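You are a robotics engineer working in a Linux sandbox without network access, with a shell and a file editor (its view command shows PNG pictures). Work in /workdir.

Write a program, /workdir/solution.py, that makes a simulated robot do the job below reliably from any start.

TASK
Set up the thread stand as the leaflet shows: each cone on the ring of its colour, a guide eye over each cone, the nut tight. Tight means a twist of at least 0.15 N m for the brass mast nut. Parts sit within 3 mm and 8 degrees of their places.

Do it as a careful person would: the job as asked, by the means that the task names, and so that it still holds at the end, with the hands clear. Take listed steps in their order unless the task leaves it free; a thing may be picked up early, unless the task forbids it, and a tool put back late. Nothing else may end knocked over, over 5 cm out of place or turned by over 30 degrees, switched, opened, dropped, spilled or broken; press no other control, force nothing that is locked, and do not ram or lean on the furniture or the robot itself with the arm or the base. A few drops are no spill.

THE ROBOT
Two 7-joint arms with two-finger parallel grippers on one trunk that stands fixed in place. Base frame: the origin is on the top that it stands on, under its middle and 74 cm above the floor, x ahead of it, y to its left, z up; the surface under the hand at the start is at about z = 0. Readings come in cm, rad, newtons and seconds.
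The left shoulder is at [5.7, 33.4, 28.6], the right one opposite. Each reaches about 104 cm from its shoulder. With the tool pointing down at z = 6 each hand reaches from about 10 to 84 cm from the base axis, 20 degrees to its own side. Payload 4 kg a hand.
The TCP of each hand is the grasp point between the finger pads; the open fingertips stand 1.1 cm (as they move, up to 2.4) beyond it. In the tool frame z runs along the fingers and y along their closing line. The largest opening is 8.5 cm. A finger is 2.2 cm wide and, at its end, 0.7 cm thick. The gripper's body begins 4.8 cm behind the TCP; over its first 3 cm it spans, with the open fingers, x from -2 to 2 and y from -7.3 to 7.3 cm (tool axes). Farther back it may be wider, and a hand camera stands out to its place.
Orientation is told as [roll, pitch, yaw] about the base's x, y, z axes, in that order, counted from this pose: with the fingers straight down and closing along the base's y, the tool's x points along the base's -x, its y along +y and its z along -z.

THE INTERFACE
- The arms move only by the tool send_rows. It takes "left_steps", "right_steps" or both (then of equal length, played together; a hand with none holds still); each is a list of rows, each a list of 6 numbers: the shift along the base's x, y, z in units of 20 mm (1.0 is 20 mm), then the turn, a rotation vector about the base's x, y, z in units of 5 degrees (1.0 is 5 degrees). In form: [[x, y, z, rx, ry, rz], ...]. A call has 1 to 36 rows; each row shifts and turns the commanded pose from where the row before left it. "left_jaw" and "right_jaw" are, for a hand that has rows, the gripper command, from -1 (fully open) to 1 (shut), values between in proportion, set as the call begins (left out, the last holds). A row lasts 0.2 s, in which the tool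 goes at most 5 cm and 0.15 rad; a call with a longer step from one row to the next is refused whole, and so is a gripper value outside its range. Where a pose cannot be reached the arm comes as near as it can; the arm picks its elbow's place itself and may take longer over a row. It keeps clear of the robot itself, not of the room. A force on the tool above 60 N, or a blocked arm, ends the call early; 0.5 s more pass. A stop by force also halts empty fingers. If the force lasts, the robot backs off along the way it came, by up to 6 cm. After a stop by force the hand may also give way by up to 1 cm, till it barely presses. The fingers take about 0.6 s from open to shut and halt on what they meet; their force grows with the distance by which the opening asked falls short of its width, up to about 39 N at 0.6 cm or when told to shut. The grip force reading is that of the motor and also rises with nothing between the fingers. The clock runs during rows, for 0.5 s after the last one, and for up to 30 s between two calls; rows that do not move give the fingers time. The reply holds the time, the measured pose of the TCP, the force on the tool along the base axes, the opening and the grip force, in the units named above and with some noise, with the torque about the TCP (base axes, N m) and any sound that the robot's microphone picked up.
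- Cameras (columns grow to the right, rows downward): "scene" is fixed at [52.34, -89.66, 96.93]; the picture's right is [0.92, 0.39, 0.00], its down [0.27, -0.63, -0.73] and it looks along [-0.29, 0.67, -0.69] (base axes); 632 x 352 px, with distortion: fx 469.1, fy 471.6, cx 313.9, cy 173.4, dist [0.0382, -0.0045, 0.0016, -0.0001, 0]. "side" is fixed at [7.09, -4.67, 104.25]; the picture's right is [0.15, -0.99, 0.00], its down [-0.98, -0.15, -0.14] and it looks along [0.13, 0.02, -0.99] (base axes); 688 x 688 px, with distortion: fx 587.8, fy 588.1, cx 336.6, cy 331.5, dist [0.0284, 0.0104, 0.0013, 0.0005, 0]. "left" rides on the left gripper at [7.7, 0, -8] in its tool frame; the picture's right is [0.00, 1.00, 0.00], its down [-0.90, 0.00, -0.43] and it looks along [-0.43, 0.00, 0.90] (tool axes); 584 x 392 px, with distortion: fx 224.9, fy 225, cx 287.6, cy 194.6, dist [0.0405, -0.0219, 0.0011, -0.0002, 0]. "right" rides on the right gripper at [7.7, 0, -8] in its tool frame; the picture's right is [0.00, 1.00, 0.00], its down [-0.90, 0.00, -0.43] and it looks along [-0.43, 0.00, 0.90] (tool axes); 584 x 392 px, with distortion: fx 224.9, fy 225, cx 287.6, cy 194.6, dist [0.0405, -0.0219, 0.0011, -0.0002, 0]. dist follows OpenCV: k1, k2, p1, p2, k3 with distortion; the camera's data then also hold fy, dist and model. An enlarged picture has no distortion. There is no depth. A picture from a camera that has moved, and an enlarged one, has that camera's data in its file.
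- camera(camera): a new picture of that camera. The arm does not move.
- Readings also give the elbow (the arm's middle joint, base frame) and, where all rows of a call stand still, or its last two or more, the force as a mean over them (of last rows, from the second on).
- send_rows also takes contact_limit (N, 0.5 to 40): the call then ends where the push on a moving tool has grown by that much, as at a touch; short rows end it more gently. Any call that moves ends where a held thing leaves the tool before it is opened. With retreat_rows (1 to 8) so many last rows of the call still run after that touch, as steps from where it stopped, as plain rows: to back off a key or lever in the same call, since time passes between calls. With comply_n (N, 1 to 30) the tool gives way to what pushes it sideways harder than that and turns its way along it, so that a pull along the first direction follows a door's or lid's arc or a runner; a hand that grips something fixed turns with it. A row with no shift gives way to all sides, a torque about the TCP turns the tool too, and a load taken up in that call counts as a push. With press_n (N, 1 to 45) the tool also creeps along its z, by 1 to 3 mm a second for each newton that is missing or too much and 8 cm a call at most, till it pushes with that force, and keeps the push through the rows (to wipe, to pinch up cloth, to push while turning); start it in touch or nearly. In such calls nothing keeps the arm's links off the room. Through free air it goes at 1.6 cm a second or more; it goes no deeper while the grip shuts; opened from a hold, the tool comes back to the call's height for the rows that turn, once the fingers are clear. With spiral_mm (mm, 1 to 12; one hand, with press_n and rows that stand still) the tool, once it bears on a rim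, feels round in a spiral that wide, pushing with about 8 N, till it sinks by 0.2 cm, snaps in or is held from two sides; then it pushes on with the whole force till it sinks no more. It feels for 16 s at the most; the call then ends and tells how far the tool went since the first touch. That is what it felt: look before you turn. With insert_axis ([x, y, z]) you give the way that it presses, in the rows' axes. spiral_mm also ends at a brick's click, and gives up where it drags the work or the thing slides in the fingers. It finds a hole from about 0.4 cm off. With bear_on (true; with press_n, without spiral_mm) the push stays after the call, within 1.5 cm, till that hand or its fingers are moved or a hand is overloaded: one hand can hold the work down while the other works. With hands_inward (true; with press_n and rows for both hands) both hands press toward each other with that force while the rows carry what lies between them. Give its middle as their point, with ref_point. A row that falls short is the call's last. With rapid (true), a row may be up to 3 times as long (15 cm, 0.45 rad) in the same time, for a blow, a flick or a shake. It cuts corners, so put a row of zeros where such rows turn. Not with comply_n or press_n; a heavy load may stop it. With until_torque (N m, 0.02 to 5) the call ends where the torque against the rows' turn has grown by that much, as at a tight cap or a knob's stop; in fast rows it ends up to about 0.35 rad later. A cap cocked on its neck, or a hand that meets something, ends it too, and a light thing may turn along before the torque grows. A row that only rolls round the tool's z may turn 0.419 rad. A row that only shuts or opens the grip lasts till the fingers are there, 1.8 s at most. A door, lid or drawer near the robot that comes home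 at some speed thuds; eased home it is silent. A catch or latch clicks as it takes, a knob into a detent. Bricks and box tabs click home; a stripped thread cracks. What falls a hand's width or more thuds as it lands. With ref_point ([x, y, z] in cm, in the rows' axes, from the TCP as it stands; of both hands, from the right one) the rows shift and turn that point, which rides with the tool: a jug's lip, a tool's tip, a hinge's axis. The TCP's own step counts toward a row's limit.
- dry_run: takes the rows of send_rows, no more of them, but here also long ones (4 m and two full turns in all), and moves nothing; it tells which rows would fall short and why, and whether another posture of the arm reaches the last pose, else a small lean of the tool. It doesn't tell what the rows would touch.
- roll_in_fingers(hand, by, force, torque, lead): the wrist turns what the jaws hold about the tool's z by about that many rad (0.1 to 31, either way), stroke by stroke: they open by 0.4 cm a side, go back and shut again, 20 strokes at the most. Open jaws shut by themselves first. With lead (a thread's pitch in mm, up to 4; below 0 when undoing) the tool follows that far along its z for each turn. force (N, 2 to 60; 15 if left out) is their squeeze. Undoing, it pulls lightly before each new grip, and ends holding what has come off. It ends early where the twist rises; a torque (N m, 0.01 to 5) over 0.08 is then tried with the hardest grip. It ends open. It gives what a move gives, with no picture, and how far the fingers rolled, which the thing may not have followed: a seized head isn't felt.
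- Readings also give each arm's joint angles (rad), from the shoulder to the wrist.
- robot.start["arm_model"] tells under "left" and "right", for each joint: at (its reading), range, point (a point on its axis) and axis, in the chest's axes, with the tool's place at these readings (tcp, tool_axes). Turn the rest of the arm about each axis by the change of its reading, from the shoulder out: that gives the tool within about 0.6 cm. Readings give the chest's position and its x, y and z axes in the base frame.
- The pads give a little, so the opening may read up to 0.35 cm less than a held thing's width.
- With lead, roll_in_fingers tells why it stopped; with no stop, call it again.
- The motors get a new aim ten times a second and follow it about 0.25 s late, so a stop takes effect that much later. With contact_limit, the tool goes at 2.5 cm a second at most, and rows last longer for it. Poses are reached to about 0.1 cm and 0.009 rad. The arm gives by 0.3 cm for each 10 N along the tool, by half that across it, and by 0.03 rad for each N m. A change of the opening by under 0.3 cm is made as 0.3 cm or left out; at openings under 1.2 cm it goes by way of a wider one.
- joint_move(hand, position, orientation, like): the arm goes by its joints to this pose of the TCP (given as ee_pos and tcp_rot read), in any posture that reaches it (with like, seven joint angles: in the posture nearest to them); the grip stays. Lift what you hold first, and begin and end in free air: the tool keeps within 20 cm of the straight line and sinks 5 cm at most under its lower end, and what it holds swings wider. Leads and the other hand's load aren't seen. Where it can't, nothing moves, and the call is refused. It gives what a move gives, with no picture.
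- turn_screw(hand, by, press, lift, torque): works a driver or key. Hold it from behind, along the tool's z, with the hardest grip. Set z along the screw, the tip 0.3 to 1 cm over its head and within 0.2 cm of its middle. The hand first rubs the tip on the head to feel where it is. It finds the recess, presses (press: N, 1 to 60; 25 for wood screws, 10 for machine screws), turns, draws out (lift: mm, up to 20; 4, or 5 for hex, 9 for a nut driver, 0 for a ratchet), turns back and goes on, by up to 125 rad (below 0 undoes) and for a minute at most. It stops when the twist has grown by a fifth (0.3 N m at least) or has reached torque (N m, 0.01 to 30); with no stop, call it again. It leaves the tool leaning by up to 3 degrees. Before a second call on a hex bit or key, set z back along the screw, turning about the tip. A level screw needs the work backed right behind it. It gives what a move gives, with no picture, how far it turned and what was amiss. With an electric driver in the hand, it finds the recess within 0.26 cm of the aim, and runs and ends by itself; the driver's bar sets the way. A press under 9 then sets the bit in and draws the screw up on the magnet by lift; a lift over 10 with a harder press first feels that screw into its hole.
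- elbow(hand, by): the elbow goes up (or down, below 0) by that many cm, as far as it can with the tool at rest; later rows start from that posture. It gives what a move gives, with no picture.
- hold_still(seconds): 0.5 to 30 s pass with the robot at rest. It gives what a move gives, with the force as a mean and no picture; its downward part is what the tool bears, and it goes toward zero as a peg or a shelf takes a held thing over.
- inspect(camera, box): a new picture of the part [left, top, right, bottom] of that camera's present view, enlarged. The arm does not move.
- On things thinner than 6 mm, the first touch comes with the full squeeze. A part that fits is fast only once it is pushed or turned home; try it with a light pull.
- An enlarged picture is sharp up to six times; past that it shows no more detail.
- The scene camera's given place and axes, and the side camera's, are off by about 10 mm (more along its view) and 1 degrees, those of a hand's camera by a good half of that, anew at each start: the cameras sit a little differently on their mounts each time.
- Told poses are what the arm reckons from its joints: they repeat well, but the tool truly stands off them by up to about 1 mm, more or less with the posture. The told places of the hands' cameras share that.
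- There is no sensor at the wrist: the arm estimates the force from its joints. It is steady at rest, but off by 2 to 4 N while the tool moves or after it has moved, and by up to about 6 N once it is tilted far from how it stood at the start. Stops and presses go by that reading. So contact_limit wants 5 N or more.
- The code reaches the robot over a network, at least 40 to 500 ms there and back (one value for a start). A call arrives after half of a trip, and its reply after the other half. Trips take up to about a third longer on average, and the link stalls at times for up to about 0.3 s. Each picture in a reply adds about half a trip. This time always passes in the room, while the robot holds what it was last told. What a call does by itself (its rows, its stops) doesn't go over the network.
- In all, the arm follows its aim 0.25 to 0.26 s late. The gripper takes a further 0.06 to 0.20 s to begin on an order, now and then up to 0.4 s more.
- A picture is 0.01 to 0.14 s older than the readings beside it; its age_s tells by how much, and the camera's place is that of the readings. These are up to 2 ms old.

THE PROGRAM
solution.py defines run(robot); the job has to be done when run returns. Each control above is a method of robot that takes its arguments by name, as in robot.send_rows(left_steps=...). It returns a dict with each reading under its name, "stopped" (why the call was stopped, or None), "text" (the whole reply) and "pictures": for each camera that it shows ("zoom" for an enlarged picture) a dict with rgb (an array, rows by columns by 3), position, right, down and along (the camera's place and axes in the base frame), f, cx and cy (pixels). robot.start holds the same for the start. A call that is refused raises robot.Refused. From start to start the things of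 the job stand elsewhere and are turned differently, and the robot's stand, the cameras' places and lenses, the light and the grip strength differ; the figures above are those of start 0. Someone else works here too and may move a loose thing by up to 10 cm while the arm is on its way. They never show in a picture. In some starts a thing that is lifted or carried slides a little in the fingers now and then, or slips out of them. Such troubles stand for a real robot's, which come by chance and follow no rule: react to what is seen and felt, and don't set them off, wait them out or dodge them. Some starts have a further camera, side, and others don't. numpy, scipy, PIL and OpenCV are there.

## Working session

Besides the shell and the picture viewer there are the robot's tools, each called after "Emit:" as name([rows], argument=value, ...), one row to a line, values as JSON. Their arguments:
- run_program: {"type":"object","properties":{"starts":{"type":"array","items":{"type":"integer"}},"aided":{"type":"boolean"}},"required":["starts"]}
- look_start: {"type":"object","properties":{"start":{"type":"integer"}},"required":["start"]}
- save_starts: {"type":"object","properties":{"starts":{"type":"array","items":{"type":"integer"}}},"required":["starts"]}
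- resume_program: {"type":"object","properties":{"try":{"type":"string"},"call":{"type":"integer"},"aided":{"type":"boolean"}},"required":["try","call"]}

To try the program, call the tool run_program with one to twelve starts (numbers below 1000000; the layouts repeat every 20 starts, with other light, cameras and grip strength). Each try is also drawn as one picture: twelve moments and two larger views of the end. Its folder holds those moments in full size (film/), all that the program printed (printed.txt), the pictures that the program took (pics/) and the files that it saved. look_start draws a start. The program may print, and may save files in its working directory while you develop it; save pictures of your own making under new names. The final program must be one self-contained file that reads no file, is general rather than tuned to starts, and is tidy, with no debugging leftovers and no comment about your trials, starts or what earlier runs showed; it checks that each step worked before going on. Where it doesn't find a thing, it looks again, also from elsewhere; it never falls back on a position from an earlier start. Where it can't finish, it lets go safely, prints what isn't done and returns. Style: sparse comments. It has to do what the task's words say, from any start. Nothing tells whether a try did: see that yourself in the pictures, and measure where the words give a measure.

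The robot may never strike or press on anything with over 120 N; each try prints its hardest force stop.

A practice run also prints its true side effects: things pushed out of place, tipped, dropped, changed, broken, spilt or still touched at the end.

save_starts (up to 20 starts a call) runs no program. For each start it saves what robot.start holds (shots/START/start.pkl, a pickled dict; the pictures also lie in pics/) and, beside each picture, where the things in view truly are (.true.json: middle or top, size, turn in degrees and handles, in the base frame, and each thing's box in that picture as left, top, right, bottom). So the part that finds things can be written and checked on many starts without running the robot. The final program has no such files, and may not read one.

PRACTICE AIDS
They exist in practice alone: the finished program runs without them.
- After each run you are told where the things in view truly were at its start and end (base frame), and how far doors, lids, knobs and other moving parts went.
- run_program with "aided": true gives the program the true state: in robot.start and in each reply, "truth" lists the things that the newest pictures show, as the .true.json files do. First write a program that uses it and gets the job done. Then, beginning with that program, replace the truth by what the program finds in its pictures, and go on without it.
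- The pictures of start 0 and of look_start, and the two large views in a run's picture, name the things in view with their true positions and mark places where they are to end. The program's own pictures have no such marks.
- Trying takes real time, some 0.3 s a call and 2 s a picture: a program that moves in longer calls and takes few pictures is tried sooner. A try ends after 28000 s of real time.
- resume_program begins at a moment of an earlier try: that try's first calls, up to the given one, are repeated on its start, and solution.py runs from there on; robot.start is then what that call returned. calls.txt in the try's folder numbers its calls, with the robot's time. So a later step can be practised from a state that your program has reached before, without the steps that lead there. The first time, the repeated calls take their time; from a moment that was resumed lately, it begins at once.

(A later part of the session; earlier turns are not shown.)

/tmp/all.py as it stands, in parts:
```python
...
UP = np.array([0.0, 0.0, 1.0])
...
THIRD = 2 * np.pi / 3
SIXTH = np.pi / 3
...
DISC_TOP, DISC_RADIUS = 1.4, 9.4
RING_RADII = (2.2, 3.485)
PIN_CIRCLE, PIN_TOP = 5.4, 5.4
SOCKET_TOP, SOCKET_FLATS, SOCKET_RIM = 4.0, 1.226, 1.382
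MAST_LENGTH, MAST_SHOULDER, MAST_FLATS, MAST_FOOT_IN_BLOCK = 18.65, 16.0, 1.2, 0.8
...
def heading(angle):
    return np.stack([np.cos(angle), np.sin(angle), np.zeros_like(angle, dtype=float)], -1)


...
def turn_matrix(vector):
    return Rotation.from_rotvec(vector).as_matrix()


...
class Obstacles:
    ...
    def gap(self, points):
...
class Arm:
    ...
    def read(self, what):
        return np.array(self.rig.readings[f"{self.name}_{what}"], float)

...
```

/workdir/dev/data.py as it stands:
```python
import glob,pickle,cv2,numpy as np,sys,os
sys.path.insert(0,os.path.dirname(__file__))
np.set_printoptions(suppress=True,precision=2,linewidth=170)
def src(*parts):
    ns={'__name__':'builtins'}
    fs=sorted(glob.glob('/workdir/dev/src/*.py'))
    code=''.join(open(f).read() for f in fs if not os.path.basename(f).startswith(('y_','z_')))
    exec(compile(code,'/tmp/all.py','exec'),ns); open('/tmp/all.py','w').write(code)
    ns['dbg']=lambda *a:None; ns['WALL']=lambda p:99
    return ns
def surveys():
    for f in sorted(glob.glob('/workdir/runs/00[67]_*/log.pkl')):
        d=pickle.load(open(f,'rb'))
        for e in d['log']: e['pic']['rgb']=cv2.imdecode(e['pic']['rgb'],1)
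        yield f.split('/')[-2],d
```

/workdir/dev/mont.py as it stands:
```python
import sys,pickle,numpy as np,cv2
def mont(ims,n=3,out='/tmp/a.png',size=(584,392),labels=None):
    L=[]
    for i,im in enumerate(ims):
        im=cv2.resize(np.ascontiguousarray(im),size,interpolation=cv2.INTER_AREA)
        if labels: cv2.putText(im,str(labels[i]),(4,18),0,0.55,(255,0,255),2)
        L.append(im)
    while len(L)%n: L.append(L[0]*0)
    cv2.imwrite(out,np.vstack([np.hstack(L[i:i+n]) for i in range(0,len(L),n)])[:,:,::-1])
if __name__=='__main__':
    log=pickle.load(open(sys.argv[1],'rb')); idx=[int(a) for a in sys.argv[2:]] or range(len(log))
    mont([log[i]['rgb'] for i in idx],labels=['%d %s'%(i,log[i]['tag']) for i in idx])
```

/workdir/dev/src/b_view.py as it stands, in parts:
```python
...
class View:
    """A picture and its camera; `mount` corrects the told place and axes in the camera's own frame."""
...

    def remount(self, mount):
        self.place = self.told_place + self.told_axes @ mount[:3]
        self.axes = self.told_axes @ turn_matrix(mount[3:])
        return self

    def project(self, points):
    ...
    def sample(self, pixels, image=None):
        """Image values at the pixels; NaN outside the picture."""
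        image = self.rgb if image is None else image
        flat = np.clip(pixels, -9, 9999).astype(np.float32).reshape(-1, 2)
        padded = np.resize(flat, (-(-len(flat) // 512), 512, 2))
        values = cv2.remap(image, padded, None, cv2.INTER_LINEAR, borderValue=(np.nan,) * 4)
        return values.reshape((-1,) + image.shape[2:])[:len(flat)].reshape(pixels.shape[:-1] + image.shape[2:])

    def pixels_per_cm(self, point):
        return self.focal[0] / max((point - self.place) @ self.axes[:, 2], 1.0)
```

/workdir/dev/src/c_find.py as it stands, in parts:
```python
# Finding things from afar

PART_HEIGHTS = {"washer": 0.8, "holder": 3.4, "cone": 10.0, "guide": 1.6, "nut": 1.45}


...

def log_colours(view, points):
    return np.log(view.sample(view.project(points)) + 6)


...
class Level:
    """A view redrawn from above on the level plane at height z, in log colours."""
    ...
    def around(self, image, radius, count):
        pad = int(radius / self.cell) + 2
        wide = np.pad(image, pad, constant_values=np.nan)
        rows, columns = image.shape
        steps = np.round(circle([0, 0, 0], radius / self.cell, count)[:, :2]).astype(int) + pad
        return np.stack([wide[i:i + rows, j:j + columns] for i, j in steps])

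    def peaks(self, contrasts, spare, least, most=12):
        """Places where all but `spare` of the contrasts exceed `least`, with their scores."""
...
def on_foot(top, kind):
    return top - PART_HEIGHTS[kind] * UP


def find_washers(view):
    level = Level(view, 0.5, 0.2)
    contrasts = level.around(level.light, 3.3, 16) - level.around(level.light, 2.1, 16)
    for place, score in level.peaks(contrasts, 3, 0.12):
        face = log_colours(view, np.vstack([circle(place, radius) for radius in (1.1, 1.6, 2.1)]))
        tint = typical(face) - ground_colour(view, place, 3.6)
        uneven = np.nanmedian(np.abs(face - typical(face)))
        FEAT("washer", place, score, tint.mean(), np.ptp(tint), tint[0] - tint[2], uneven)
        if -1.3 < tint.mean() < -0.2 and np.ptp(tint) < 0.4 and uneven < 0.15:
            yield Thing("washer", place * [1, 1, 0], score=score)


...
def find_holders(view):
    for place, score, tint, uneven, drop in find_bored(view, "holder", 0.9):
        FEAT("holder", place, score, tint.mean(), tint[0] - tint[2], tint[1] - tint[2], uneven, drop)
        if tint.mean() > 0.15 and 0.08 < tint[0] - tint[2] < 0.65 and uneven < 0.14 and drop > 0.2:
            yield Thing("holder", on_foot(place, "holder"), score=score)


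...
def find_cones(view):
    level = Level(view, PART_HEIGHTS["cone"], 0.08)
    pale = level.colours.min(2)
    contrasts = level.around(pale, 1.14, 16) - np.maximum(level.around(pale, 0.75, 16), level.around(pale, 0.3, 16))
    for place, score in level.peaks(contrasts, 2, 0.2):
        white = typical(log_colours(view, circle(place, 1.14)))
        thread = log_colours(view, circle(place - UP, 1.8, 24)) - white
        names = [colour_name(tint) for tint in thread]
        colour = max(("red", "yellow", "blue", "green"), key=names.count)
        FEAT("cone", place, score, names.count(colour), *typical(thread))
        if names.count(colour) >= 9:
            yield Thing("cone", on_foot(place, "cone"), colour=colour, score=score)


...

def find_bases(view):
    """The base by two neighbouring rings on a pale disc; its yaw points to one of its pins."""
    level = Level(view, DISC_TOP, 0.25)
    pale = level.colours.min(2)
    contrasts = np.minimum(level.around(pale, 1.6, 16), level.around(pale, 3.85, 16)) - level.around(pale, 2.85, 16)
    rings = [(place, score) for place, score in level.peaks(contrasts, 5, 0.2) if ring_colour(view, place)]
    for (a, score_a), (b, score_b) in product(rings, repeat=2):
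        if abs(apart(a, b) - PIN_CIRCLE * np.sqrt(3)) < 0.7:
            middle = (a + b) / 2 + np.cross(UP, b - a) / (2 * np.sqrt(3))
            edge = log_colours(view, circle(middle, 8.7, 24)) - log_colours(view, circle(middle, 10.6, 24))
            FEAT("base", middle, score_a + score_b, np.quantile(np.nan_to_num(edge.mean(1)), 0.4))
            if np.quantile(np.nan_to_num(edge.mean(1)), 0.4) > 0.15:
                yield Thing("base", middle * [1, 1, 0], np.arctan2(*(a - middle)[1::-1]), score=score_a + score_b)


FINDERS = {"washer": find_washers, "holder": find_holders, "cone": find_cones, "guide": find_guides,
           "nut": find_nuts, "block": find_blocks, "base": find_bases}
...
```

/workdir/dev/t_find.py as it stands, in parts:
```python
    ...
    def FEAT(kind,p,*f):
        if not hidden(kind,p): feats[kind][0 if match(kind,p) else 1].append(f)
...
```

```bash
cd /workdir; python3 -c "
import pickle,numpy as np
np.set_printoptions(suppress=True,precision=2)
for f in ['runs/003_start0/log.pkl','runs/004_start0/log.pkl']:
    log=pickle.load(open(f,'rb'))
    print(f)
    for i,e in enumerate(log): print(i,e['tag'],e.get('hand'),np.round(e['pose'][0],1) if 'pose' in e else '',round(e['f']),e.get('open'),np.round(e['position'],1))
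"; cat runs/004_start0/solution.py | tail -50
```

```text
runs/003_start0/log.pkl
0 full0 right [34.2  0.3 28. ] 225 8.51 [26.4  0.3 36. ]
1 base0 right [34.2  0.3 28. ] 363 8.51 [26.4  0.3 36. ]
2 full60 right [30.5  6.9 28.1] 225 8.51 [26.6  0.2 36. ]
3 base60 right [30.5  6.9 28.1] 363 8.51 [26.6  0.2 36. ]
4 full-30 right [33.2 -3.7 27.9] 225 8.51 [26.5  0.2 35.9]
5 base-30 right [33.2 -3.7 27.9] 363 8.51 [26.5  0.2 35.9]
6 socket right [34.2  0.3 13.9] 905 8.51 [26.4  0.2 21.9]
7 pin right [34.2  0.3 13.9] 676 8.51 [26.4  0.2 21.9]
8 mast right [34.2  0.3 13.9] 455 8.51 [26.4  0.2 21.9]
9 masttop right [34.2  0.3 13.9] 1366 8.51 [26.4  0.2 21.9]
10 mastabove right [49.  -3.6 28. ] 1347 8.51 [41.3 -3.6 36. ]
11 cone right [49.  -3.6 28. ] 909 8.51 [41.2 -3.6 36. ]
12 guide right [ 41.2 -22.5  16. ] 567 8.51 [ 33.4 -22.5  24. ]
13 guidehub right [ 41.2 -22.5  16. ] 1347 8.51 [ 33.4 -22.5  24. ]
14 guideobl right [ 27.8 -16.   12. ] 678 8.51 [ 20.  -16.1  20. ]
15 holder right [ 27.8 -16.   12. ] 1127 8.51 [ 20.  -16.1  20. ]
16 baseobl right [ 27.8 -16.   12. ] 667 8.51 [ 20.  -16.1  20. ]
17 nutobl left [24.7 16.9  7.9] 1358 8.51 [17. 17. 16.]
18 coneobl left [24.7 16.9  7.9] 684 8.51 [17. 17. 16.]
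19 washer left [32.6 34.7 22. ] 1128 8.51 [24.8 34.7 30.1]
runs/004_start0/log.pkl
0 base0 0 right [28.   0.3 26. ] 293 8.51 [20.2  0.3 34. ]
1 basez0 0 right [28.   0.3 26. ] 588 8.51 [20.2  0.3 34. ]
2 base-90 0 right [26.5 -1.4 26. ] 292 8.51 [26.4  6.3 34. ]
3 basez-90 0 right [26.5 -1.4 26. ] 588 8.51 [26.4  6.3 34. ]
4 base-170 0 right [24.8 -0.1 26. ] 293 8.51 [32.3  1.2 34. ]
5 basez-170 0 right [24.8 -0.1 26. ] 588 8.51 [32.3  1.2 34. ]
6 base-170 25 right [15.8 -1.7 23.5] 293 8.51 [19.3 -1.1 33.9]
7 basez-170 25 right [15.8 -1.7 23.5] 588 8.51 [19.3 -1.1 33.9]
8 base-90 -20 right [26.5  8.6 29. ] 293 8.51 [26.4 18.6 33.8]
9 basez-90 -20 right [26.5  8.6 29. ] 588 8.51 [26.4 18.6 33.9]
10 base0 25 right [35.8  0.2 17.6] 293 8.51 [32.2  0.2 28.1]
11 basez0 25 right [35.8  0.2 17.6] 589 8.51 [32.2  0.2 28.1]
12 base0 0 right [29.2  0.2 20. ] 293 8.51 [21.5  0.2 27.9]
13 basez0 0 right [29.2  0.2 20. ] 588 8.51 [21.5  0.2 27.9]
14 shut right [ 31.  -12.    3.5] 682 0.0 [ 23.2 -12.   11.5]
15 mast pre right [41.2 -3.6 17. ] 678 3.44 [33.4 -3.4 24.9]
16 mast held right [41.2 -3.6 17. ] 682 1.2 [33.4 -3.4 24.9]
17 mast tip right [41.4 -3.6 23.1] 1342 1.2 [33.6 -3.4 31. ]
18 heldfull right [33. -0. 36.] 225 1.2 [25.2  0.1 43.9]
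19 mast tip right [33. -0. 36.] 1356 1.2 [25.2  0.1 43.9]
20 hand None  1407 None [ 52.3 -89.7  96.9]
21 trunk None  1404 None [ 52.3 -89.7  96.9]
22 trunk None  2355 None [  7.1  -4.7 104.2]
23 other left [41.  20.  30.9] 225 8.51 [33.2 27.7 33.1]
24 tip side left [41.  20.  30.9] 1364 8.51 [33.2 27.7 33.1]
25 top side left [41.  20.  30.9] 909 8.51 [33.2 27.7 33.1]
26 other left [41.  24.1 44.1] 225 8.51 [33.3 31.8 46.2]
27 hand side left [41.  24.1 44.1] 451 8.51 [33.3 31.8 46.1]
28 trunk side left [41.  24.1 44.1] 419 8.51 [33.3 31.8 46.1]
    u=min(max(u,w),W-w); v=min(max(v,h),H-h)
    pic=dict(x.r.inspect(camera=cam,box=[int(u-w),int(v-h),int(u+w),int(v+h)])['pictures']['zoom']); pic['tag']=tag; x.log.append(pic)
def run(robot):
    x=X(robot)
    try:
        r=robot.dry_run(left_steps=[[-7,0,0,0,0,0],[0,0,-14,0,0,0],[-4,3,0,0,0,0]]); print(r)
        r=robot.dry_run(right_steps=[[-10,5,0,0,0,0],[0,0,-12,0,0,0],[-9,0,0,0,0,0]]); print(r)
        r=robot.dry_run(right_steps=[[0,0,0,0,0,18]]); print(r)
        r=robot.dry_run(right_steps=[[0,0,0,0,0,-18]]); print(r)
    except Exception as e: print(e)
    x.go('left',[35,40,34])
    B=np.array([26.4,.2,0])
    x.go('right',[36,-10,36])
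    for yaw,pit,h in ((0,0,30),(-90,0,30),(-170,0,30),(-170,25,30),(-90,-20,30),(0,25,24),(0,0,24)):
        R=ypr(yaw,pit); a=R@[-.2,0,.98]
        x.campos('right',B-a*h/-a[2]+[0,0,4],R,still=2)
        x.zoom('right',B+[0,0,1],1.3,'base%d %d'%(yaw,pit))
        x.zoom('right',B+[0,0,3],2.6,'basez%d %d'%(yaw,pit))
    x.go('right',[30,-10,30],ypr(0))
    x.go('right',[31,-12,6],ypr(0),jaw=1)
    x.go('right',[31,-12,3.5])
    x.zoom('right',x.pose('right')[0],3,'shut')
    r=x.go('right',[31,-12,1],step=.15,contact_limit=6); print(r['text'])
    print(robot.hold_still(seconds=1)['text'])
    x.go('right',[31,-12,30],jaw=-1)
    x.go('right',[41.25,-3.55,30],ypr(-1))
    x.go('right',[41.25,-3.55,17],jaw=0.2)
    x.zoom('right',[41.25,-3.55,17],3,'mast pre')
    r=x.go('right',[41.25,-3.55,17],jaw=1,still=6); print(r['right_grasp_force'])
    x.zoom('right',[41.25,-3.55,17],3,'mast held')
    x.go('right',[41.25,-3.55,23],step=1)
    x.zoom('right',[41.25,-3.55,6.8],6,'mast tip')
    x.go('right',[41.25,-3.55,36])
    x.go('right',[33,0,36])
    x.full('right','heldfull')
    x.zoom('right',[33,0,20],6,'mast tip')
    fz(x,'scene',[33,0,40],3,'hand')
    fz(x,'scene',[0,0,15],3,'trunk')
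    fz(x,'side',[0,0,15],4,'trunk')
    x.go('left',[35,40,34],ypr(0))
    R=Rot.from_euler('x',-75,degrees=True).as_matrix()@ypr(0)
    x.go('left',[41,20,31],R)
    x.full('left','other')
    x.zoom('left',[33,0,21],6,'tip side')
    x.zoom('left',[33,0,37],4,'top side')
    x.go('left',[41,24,44],R)
    x.full('left','other')
    x.zoom('left',[33,0,46],2,'hand side')
    x.zoom('left',[0,0,20],2,'trunk side')
    x.save()
```

```bash
cd /workdir; python3 dev/mont.py runs/003_start0/log.pkl 1 6 7 9 10 11 12 13 15 17 18 19; cp /tmp/a.png /tmp/a1.png; python3 dev/mont.py runs/004_start0/log.pkl 13 14 15 16 17 18 19 24 27; cp /tmp/a.png /tmp/a2.png
```

```text
(no output)
```

View /tmp/a1.png

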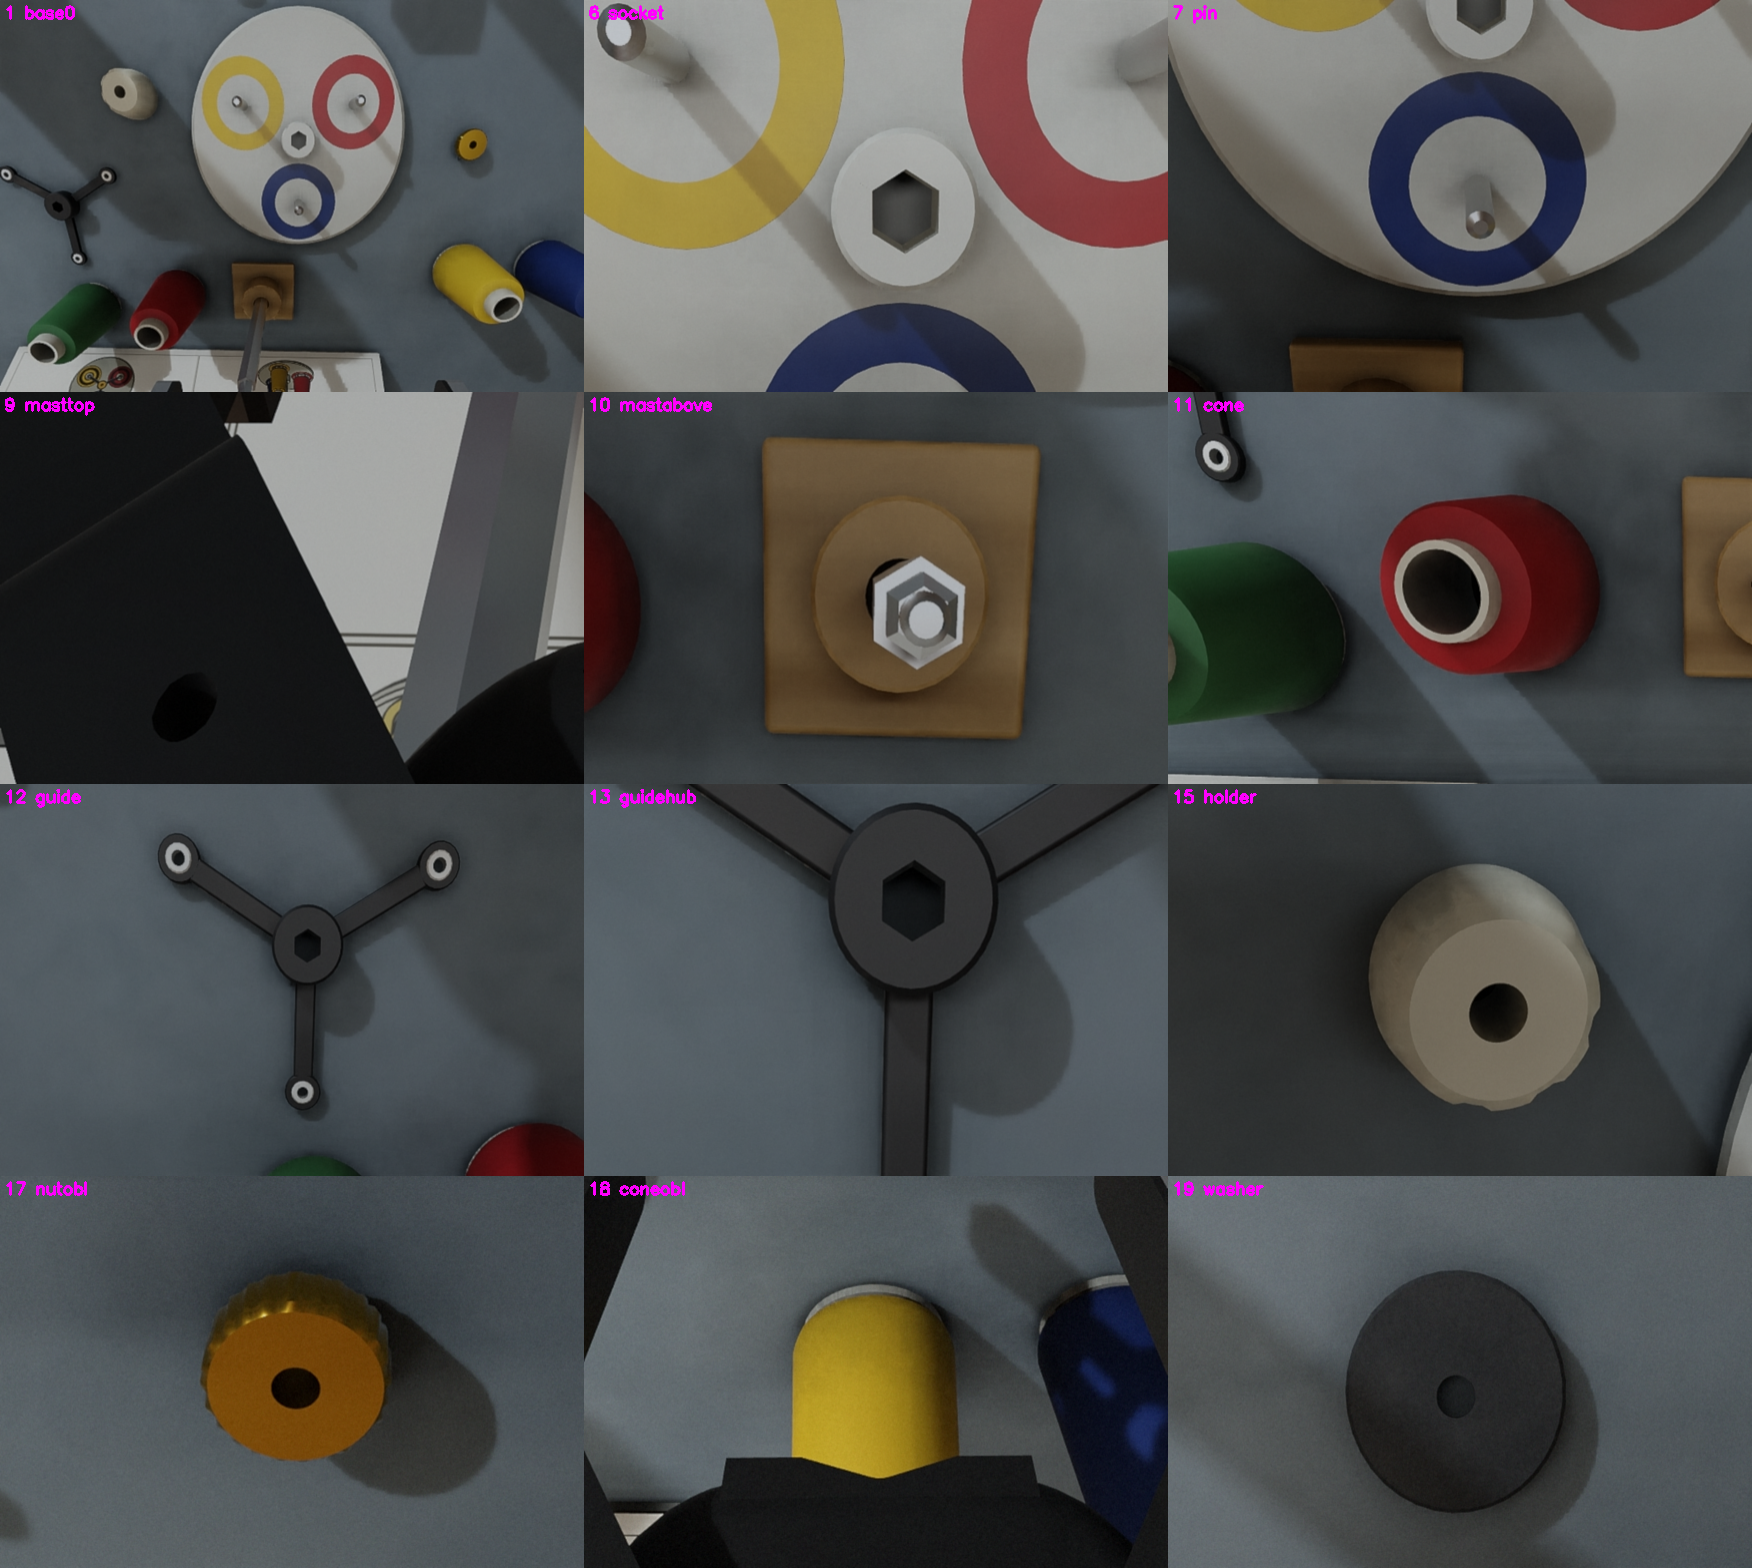

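View /tmp/a2.png

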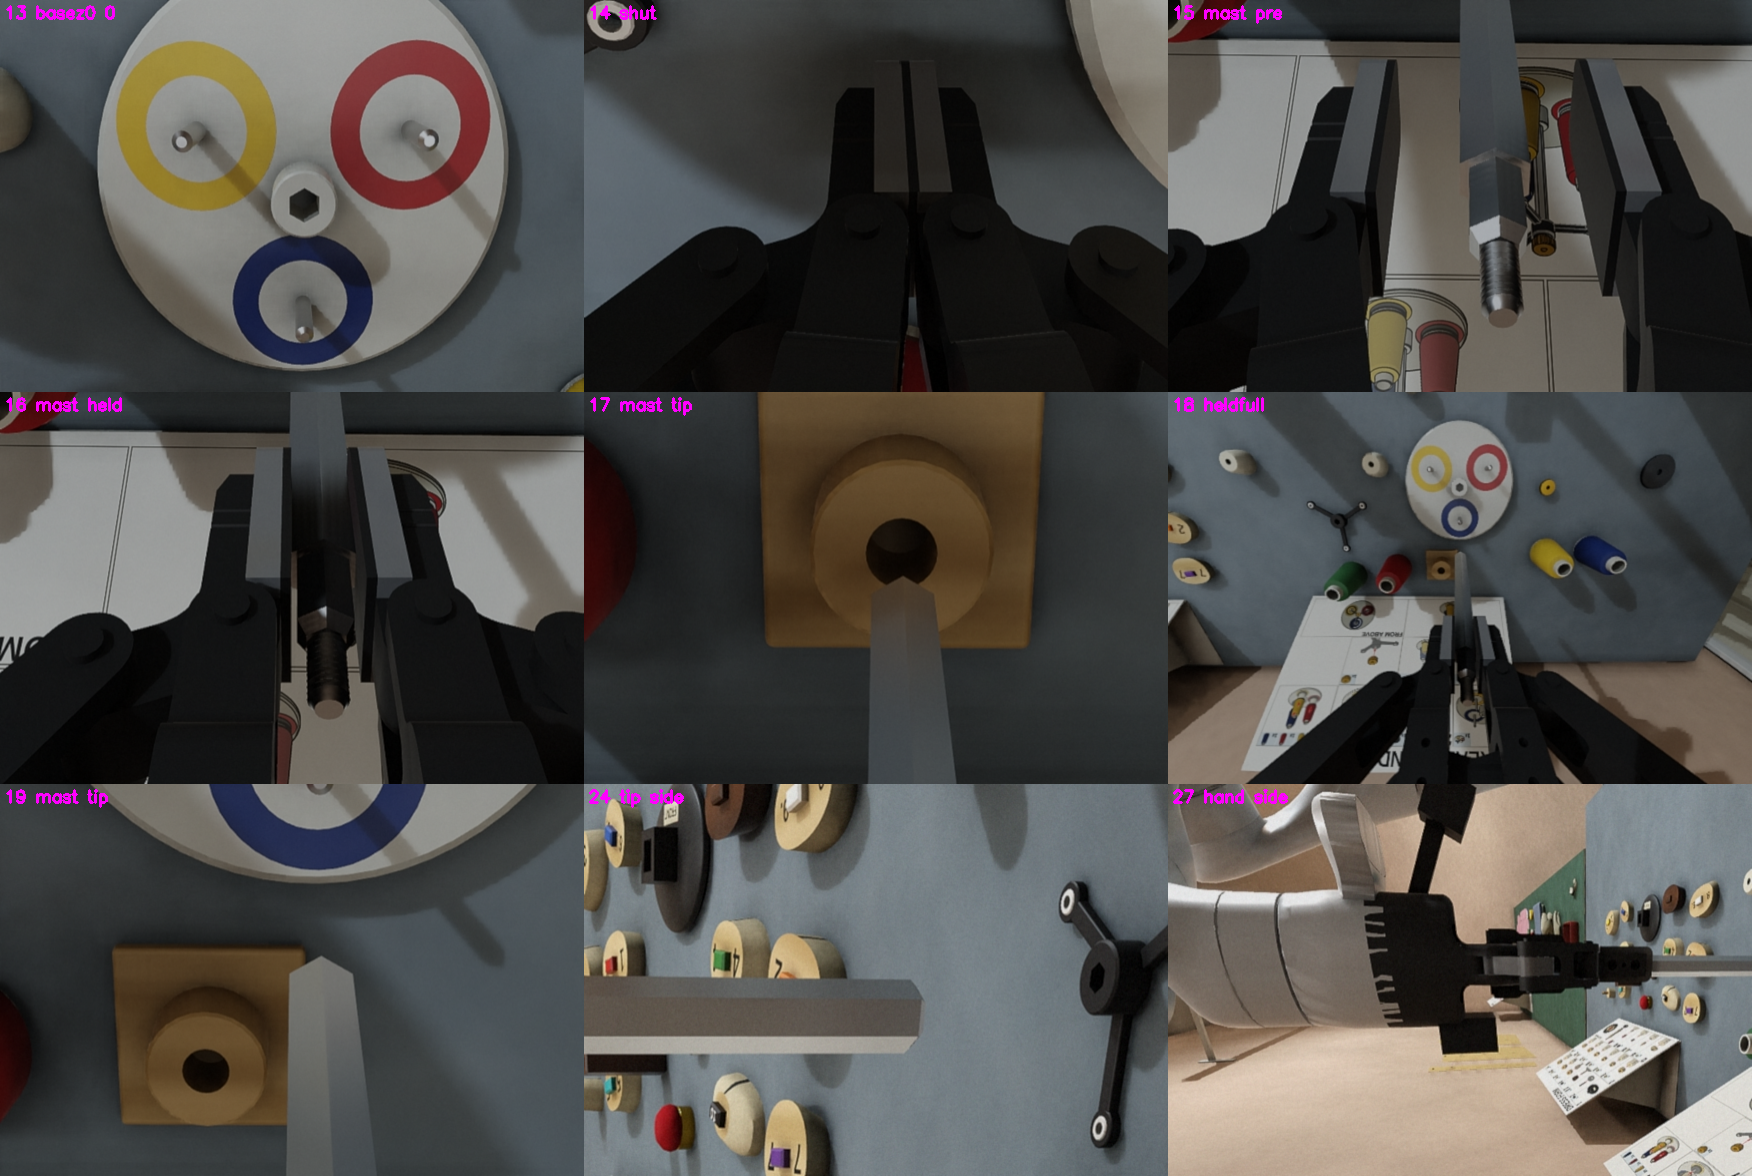

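```bash
cd /workdir/dev/src
python3 - <<'E'
import re
s=open('c_find.py').read()
a=s.index('# Finding things from afar'); b=s.index('def log_colours')
s='# Finding things from afar\n\n\n'+s[b:]
s=s.replace('top - PART_HEIGHTS[kind] * UP','top - KINDS[kind].height * UP').replace('PART_HEIGHTS[kind]','KINDS[kind].height').replace('PART_HEIGHTS["cone"]','KINDS["cone"].height')
s=s.replace('if -1.3 < tint.mean() < -0.2 and np.ptp(tint) < 0.4 and uneven < 0.15:','if -1.3 < tint.mean() < -0.25 and np.ptp(tint) < 0.3 and uneven < 0.12:')
s=s.replace('if tint.mean() > 0.15 and 0.08 < tint[0] - tint[2] < 0.65 and uneven < 0.14 and drop > 0.2:','if score > 0.7 and tint.mean() > 0.15 and 0 < tint[0] - tint[2] < 0.65 and uneven < 0.14 and drop > 0.2:')
s=s.replace('if names.count(colour) >= 9:','if score > 0.35 and names.count(colour) >= 9:')
a=s.index('def find_bases'); b=s.index('FINDERS =')
s=s[:a]+'''def find_bases(view):
    """A pale disc with three rings; its yaw points to one of the pins."""
    level = Level(view, DISC_TOP, 0.25)
    pale = level.colours.min(2)
    yaws = np.radians(np.arange(0, 120, 3.0))
    pins = PIN_CIRCLE * heading(yaws[:, None, None] + THIRD * np.arange(3)[:, None])
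    for place, _ in level.peaks(level.around(pale, 9.0, 24) - level.around(pale, 10.2, 24), 10, 0.15, 4):
        outside, inside = (log_colours(view, pins + circle(place, radius)).min(-1) for radius in (3.85, 3.0))
        scores = np.clip(np.nan_to_num(outside - inside), -0.4, 0.4).mean((1, 2))
        FEAT("base", place, scores.max())
        if scores.max() > 0.15:
            yield Thing("base", place * [1, 1, 0], yaws[scores.argmax()], score=scores.max())


'''+s[b:]
open('d_find.py','w').write(s)
E
rm c_find.py
cat > c_parts.py <<'E'
# The parts
#
# An outline has a row for each edge point: place, tangent, outward normal, facing and shade. Facing 1 shows only
# from the side that it faces, -1 only from behind. Shade 1 is lighter inside, -1 darker. 0 is either.


def circle(centre, radius, count=16):
    return np.asarray(centre, float) + radius * heading(np.arange(count) * 2 * np.pi / count)


def rim(radius, z, facing=0, shade=0, centre=(0, 0, 0), count=40):
    normals = circle([0, 0, 0], 1, count)
    return np.c_[centre + radius * normals + z * UP, np.cross(UP, normals), normals, [[facing, shade]] * count]


def ridge(start, end, normal, facing=0, shade=0, count=6):
    along = np.subtract(end, start) / np.linalg.norm(np.subtract(end, start))
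    return np.c_[np.linspace(start, end, count + 2)[1:-1], [[*along, *normal, facing, shade]] * count]


def hexagon(flats, z, facing=0, shade=0, count=6):
    corners = circle(z * UP, flats / np.sqrt(3), 6)
    return np.vstack([ridge(corners[k - 1], corners[k], heading((k - 0.5) * SIXTH), facing, shade, count)
                      for k in range(6)])


PINS = circle([0, 0, 0], PIN_CIRCLE, 3)
OUTLINES = {
    "washer": [rim(2.7, 0.72, -1, -1, count=60), rim(2.7, 0.08, 1, -1, count=60), rim(0.46, 0.8, count=16)],
    "holder": [rim(0.44, 3.4, 0, -1), rim(1.35, 3.4), rim(1.85, 0.05, 1)],
    "cone": [rim(1.035, 10, 0, -1), rim(1.255, 10, -1, 1), rim(2.1, 9), rim(2.85, 0.05, 1)],
    "guide": [rim(1.27, 1.53, -1, -1), hexagon(0.95, 1.6, count=3),
              *(rim(0.47, 0.58, 0, 1, pin, 20) for pin in PINS), *(rim(0.23, 0.58, 0, -1, pin, 12) for pin in PINS)],
    "nut": [rim(0.33, 1.45, 0, -1, count=30), rim(1.17, 1.45, count=50)],
    "block": [rim(1.9, 3.55, count=50), *(ridge(3.25 * (way - across) + 0.75 * UP, 3.25 * (way + across) + 0.75 * UP, way, -1)
                                          for way in circle([0, 0, 0], 1, 4) for across in [np.cross(UP, way)])],
    "mast": [hexagon(MAST_FLATS, MAST_SHOULDER), rim(0.2, MAST_LENGTH, count=16)],
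    "base": [*(rim(radius, DISC_TOP, 0, shade, pin, 48) for pin in PINS for radius, shade in zip(RING_RADII, (1, -1))),
             rim(9.315, DISC_TOP, count=90), hexagon(SOCKET_FLATS, SOCKET_TOP, 0, -1, 4)],
    "held mast": [rim(0.2, MAST_LENGTH, count=20), hexagon(MAST_FLATS, 0.2, 1, count=10),
                  *(ridge([-0.346, 0.6 * side, 0.3], [-0.346, 0.6 * side, 12], [-0.5, 0.866 * side, 0], count=20)
                    for side in (-1, 1))],
}
OUTLINES = {name: np.vstack(rows) for name, rows in OUTLINES.items()}


@dataclass
class Kind:
    """`posts` are the (radius, top) that fill it, `period` its turn symmetry (0 if round); it is gripped with the
    fingertips at height `tips`, where it is `width` wide."""
    posts: list
    period: float = 0.0
    tips: float = 0.0
    width: float = 0.0

    @property
    def height(self):
        return self.posts[-1][1]

    @property
    def radius(self):
        return self.posts[0][0]


KINDS = {
    "washer": Kind([(2.7, 0.8)], 0, 0.18, 5.4),
    "holder": Kind([(1.85, 1.7), (1.6, 3.4)], 0, 1.2, 3.35),
    "cone": Kind([(2.85, 4.5), (2.5, 9), (1.3, 10)], 0, 6.0, 4.7),
    "mast": Kind([(0.75, MAST_LENGTH)], SIXTH, 13.6, MAST_FLATS),
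    "guide": Kind([(6.2, 0.6), (1.3, 1.6)], THIRD, 0.7, 2.58),
    "nut": Kind([(1.3, 1.45)], 0, 0.35, 2.6),
    "block": Kind([(4.6, 0.8), (1.9, 3.6)], np.pi / 2),
    "base": Kind([(DISC_RADIUS, DISC_TOP), (1.45, SOCKET_TOP)], THIRD),
}


@dataclass(eq=False)
class Thing:
    """A thing standing upright with the middle of its foot at `place`."""
    kind: str
    place: np.ndarray
    yaw: float = 0.0
    colour: str = ""
    score: float = 0.0

    @property
    def axes(self):
        return turn_matrix(self.yaw * UP)

    def posts(self):
        x, y, z = self.place
        posts = [(x, y, radius, z if z > PIN_TOP else 0, z + top) for radius, top in KINDS[self.kind].posts]
        if self.kind == "base":
            posts += [(*pin[:2], 0.4, 0, PIN_TOP) for pin in self.place + PINS @ self.axes.T]
        return posts


E
cat > d_fit.py <<'E'
# Fitting outlines

FINEST_STEP = 0.1


@dataclass
class Frame:
    """Where an outline lies; `match` is the share of its visible edge points that the pictures bear out."""
    place: np.ndarray
    axes: np.ndarray
    match: float = 0.0

    @property
    def yaw(self):
        return float(np.arctan2(self.axes[1, 0], self.axes[0, 0]))

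    def moved(self, twists, pivot=0.0):
        """Shifted and turned, in its own axes, about the point at height `pivot`."""
        axes = self.axes @ turn_matrix(twists[..., 3:])
        return Frame(self.place + (twists[..., :3] + pivot * UP) @ self.axes.T - pivot * axes[..., 2], axes)

    def points(self, local):
        return self.place[..., None, :] + local @ np.swapaxes(self.axes, -1, -2)


def visible_rows(view, outline, frame, cover):
    points, normals = frame.points(outline[:, :3]), outline[:, 6:9] @ frame.axes.T
    rays = view.place - points
    lengths = np.linalg.norm(rays, axis=1, keepdims=True)
    level = rays - np.outer(rays @ frame.axes[:, 2], frame.axes[:, 2])
    facing = np.sum(normals * level, 1) / np.maximum(np.linalg.norm(level, axis=1), 1e-6)
    shows = ((outline[:, 9] == 0) | (outline[:, 9] * facing > 0.05)) & view.inside(view.project(points), 4)
    if cover:
        steps = np.linspace(0, 1, 48)[:, None, None] ** 1.5 * (lengths - 4.3) + 0.3
        shows &= cover.gap(points + steps * rays / lengths).min(0) > 0
    return outline[shows]


def search_outline(view, rows, frame, span, pivot=0.0):
    """The frame within `span` (three shifts, three turns) at which the outline has the most contrast."""
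    rows = rows[::len(rows) // 120 + 1]
    offsets = rows[:, :3] - pivot * UP
    levers = np.r_[1, 1, 1, [np.linalg.norm(np.cross(axis, offsets), axis=1).max() for axis in np.eye(3)]]
    step = FINEST_STEP
    while np.prod(2 * np.ceil(span * levers / step) + 1) > 4000:
        step *= 1.25
    guesses = np.array(list(product(*(np.arange(-count, count + 1) for count in np.ceil(span * levers / step))))) * step / levers
    nudges = np.array(list(product(*((-1, 0, 1) if free else (0,) for free in span)))) / levers
    while True:
        frames = frame.moved(guesses, pivot)
        inside, outside = (log_colours(view, frames.points(rows[:, :3] + way * 0.8 * step * rows[:, 6:9])) for way in (-1, 1))
        change = np.nan_to_num(inside - outside)
        signed = (change * rows[:, 10:11]).max(-1)
        scores = np.minimum(np.where(rows[:, 10] == 0, np.abs(change).max(-1), signed), 0.5).mean(1)
        if step <= FINEST_STEP:
            return frame.moved(guesses[scores.argmax()], pivot)
        step /= 2
        guesses = (guesses[np.argsort(-scores)[:8], None] + nudges * step).reshape(-1, 6)


def find_edges(view, rows, frame, window):
    """For each row the strongest edge within `window` pixels: its pixel, its normal and whether it is clear."""
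    pixels, ahead, outward = (view.project(frame.points(rows[:, :3] + 0.01 * way)) for way in (0, rows[:, 3:6], rows[:, 6:9]))
    normals = (ahead - pixels)[:, ::-1] * [1, -1]
    normals *= (np.sign(np.sum(normals * (outward - pixels), 1)) / np.linalg.norm(normals, axis=1))[:, None]
    along = normals[:, ::-1] * [1, -1]
    offsets = np.arange(-window - 1.5, window + 1.6, 0.5)
    line = pixels[:, None] + offsets[:, None] * normals[:, None]
    colours = np.mean([view.sample(line + shift * along[:, None]) for shift in (-1.5, 0, 1.5)], axis=0)
    change = np.nan_to_num(colours[:, :-4] - colours[:, 4:])
    strength = np.linalg.norm(change, axis=2) * (change.sum(2) * rows[:, 10:11] >= 0)
    peak = (strength[:, 1:-1] >= strength[:, :-2]) & (strength[:, 1:-1] > strength[:, 2:])
    best = (peak * strength[:, 1:-1] / (1 + (offsets[3:-3] / window) ** 2)).argmax(1)
    every = np.arange(len(rows))
    before, top, after = (strength[every, best + k] for k in range(3))
    found = offsets[best + 3] + 0.25 * np.clip((before - after) / np.minimum(before - 2 * top + after, -1e-6), -1, 1)
    clear = peak[every, best] & (top > 2.5 + 0.04 * np.nan_to_num(colours[every, best + 3]).mean(1))
    return pixels + found[:, None] * normals, normals, clear


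def refine_outline(views, visible, frame, freedom, pivot=0.0, slack=FINEST_STEP, mount_freedom=np.zeros(6)):
    """Fit the frame, and with `mount_freedom` the views' common mount, to the edges within `slack` cm."""
    scales = np.r_[freedom, mount_freedom]
    free, values, mount = scales > 0, np.zeros(12), views[0].mount
    sharpness = [view.pixels_per_cm(frame.place + pivot * UP) for view in views]

    def frame_at(shares):
        values[free] = shares * scales[free]
        for view in views if free[6:].any() else ():
            view.remount(mount + values[6:])
        return frame.moved(values[:6], pivot)

    def misses(shares):
        trial = frame_at(shares)
        return np.concatenate([np.sum((view.project(trial.points(rows[:, :3])) - pixels) * normals, 1)[clear]
                               for view, rows, (pixels, normals, clear) in zip(views, visible, edges)])

    def costs(shares):
        miss = misses(shares)
        return np.r_[np.sign(miss) * np.sqrt(np.log1p((miss / softness) ** 2)) * weight, shares]

    shares = np.zeros(free.sum())
    total = sum(len(rows) for rows in visible)
    weight = np.sqrt(40 / max(total, 40))
    for reach in (1.5 * slack, slack, slack / 2, slack / 4, 0):
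        windows = [np.ceil(max(reach * scale, 3)) for scale in sharpness]
        edges = [find_edges(view, rows, frame_at(shares), window) for view, rows, window in zip(views, visible, windows)]
        softness = np.mean(windows) / 4
        shares = least_squares(costs, shares, max_nfev=15).x
    fitted = frame_at(shares)
    fitted.match = np.sum(np.abs(misses(shares)) < 0.8 + 0.012 * np.mean(sharpness)) / max(total, 20)
    SHOW(views, visible, fitted, edges)
    return fitted


def fit_outline(view, outline, frame, span, freedom, cover=None, pivot=0.0):
    span, freedom = np.array(span, float), np.array(freedom, float)
    rows = visible_rows(view, outline, frame, cover)
    if len(rows) >= 16 and span.any():
        frame = search_outline(view, rows, frame, span, pivot)
        rows = visible_rows(view, outline, frame, cover)
    if len(rows) < 16:
        return Frame(frame.place, frame.axes)
    return refine_outline([view], [rows], frame, freedom, pivot)


E
python3 - <<'E'
s=open('b_view.py').read()
s=s.replace('''    def remount(self, mount):
''','''    def remount(self, mount):
        self.mount = np.array(mount)
''')
open('b_view.py','w').write(s)
E
cat > ../t_fit.py <<'E'
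import sys,time; sys.path.insert(0,'dev')
from data import *; from mont import mont
S=src(); globals().update({k:v for k,v in S.items() if not k.startswith('__')})
ims=[];lab=[]
def SHOW(views,visible,fitted,edges):
    for v,rows,(px,n,clear) in list(zip(views,visible,edges))[:1]:
        im=v.rgb.clip(0,255).astype(np.uint8).copy(); uv=v.project(fitted.points(rows[:,:3])); r=((uv-px)*n).sum(1)
        for u,ri,c in zip(uv,r,clear): cv2.circle(im,tuple(np.round(u*16).astype(int)),20,(0,255,0) if c and abs(ri)<1.2 else (255,0,0) if c else (0,120,255),-1,cv2.LINE_AA,4)
        ims.append(im); lab.append('%.2f'%fitted.match)
S['SHOW']=SHOW
L3=pickle.load(open('runs/003_start0/log.pkl','rb')); L4=pickle.load(open('runs/004_start0/log.pkl','rb'))
t=time.time()
views=[View(L4[i]) for i in (0,2,6,10)]
f=Frame(np.array([26.,0,0]),np.eye(3))
fits=[fit_outline(v,OUTLINES['base'],f,[2,2,0,0,0,.1],[1,1,1.5,.02,.02,.05]) for v in views]
print([(g.place,g.match) for g in fits],time.time()-t)
vis=[visible_rows(v,OUTLINES['base'],g,None) for v,g in zip(views,fits)]
m=np.array([-0.622,-0.204,-0.988,-0.011,0.008,-0.010])
ims.clear(); lab.clear()
for L,i,k,p,yaw,span in [(L3,10,'mast',[41.3,-3.5,.8],0,[1,1,0,0,0,.53]),(L3,10,'block',[41.3,-3.5,0],0,[1,1,0,0,0,.8]),(L3,11,'cone',[41.5,-12.5,0],0,[1.5,1.5,0,0,0,0]),(L3,12,'guide',[33,-22,0],0.3,[1.5,1.5,0,0,0,1.05]),(L3,14,'guide',[33,-22,0],0.3,[1.5,1.5,0,0,0,1.05]),(L3,15,'holder',[23,-13.9,0],0,[1.5,1.5,0,0,0,0]),(L3,17,'nut',[26.9,15.7,0],0,[1.5,1.5,0,0,0,0]),(L3,19,'washer',[24.8,34.6,0],0,[1.5,1.5,0,0,0,0]),(L4,19,'held mast',[33,0,19.8],0,[.8,.3,0,0,0,0]),(L4,17,'held mast',[41.4,-3.6,6.9],0,[.8,.3,0,0,0,0]),(L4,16,'held mast',[41.2,-3.6,.8],0,[.8,.3,0,0,0,0]),(L4,13,'base',[26,0,0],0,[2,2,0,0,0,.1])]:
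    t=time.time(); v=View(L[i],m if L[i]['hand']=='right' else None)
    g=fit_outline(v,OUTLINES[k],Frame(np.array(p,float),turn_matrix(yaw*UP)),span,[1,1,.1 if L[i]['hand']=='right' else 1,0,0,.1 if span[5] else 0],pivot=16 if 'mast' in k else 0)
    print(k,g.place,round(g.yaw,3),round(g.match,2),'%.2fs'%(time.time()-t))
mont(ims,labels=lab)
E
cd /workdir; python3 dev/t_fit.py
```

```text
[(array([26.59,  0.57, -0.93]), np.float64(0.9850746268656716)), (array([26.78, -0.03, -0.91]), np.float64(0.9950248756218906)), (array([26.65, -0.18, -0.93]), np.float64(0.9875621890547264)), (array([26.27,  0.61, -0.97]), np.float64(0.9502487562189055))] 0.7269136905670166
mast [41.22 -3.56  0.93] -0.008 1.0 0.10s
block [41.28 -3.55 -0.11] -0.009 0.82 0.14s
cone [ 41.48 -12.58   0.05] 0.0 0.66 0.07s
guide [ 32.01 -22.6   -0.02] -0.006 0.94 0.13s
guide [ 32.11 -22.51   0.01] -0.006 0.97 0.11s
holder [ 22.87 -14.02   0.03] 0.0 0.96 0.05s
nut [27.21 15.75 -0.53] 0.0 0.96 0.06s
washer [25.4  34.4  -1.07] 0.0 1.0 0.05s
held mast [33.03 -0.04 19.86] 0.0 0.98 0.03s
held mast [41.39 -3.55  6.96] 0.0 0.98 0.03s
held mast [41.21 -3.54  0.85] 0.0 1.0 0.02s
base [26.4   0.16 -0.01] 0.016 0.96 0.16s
```

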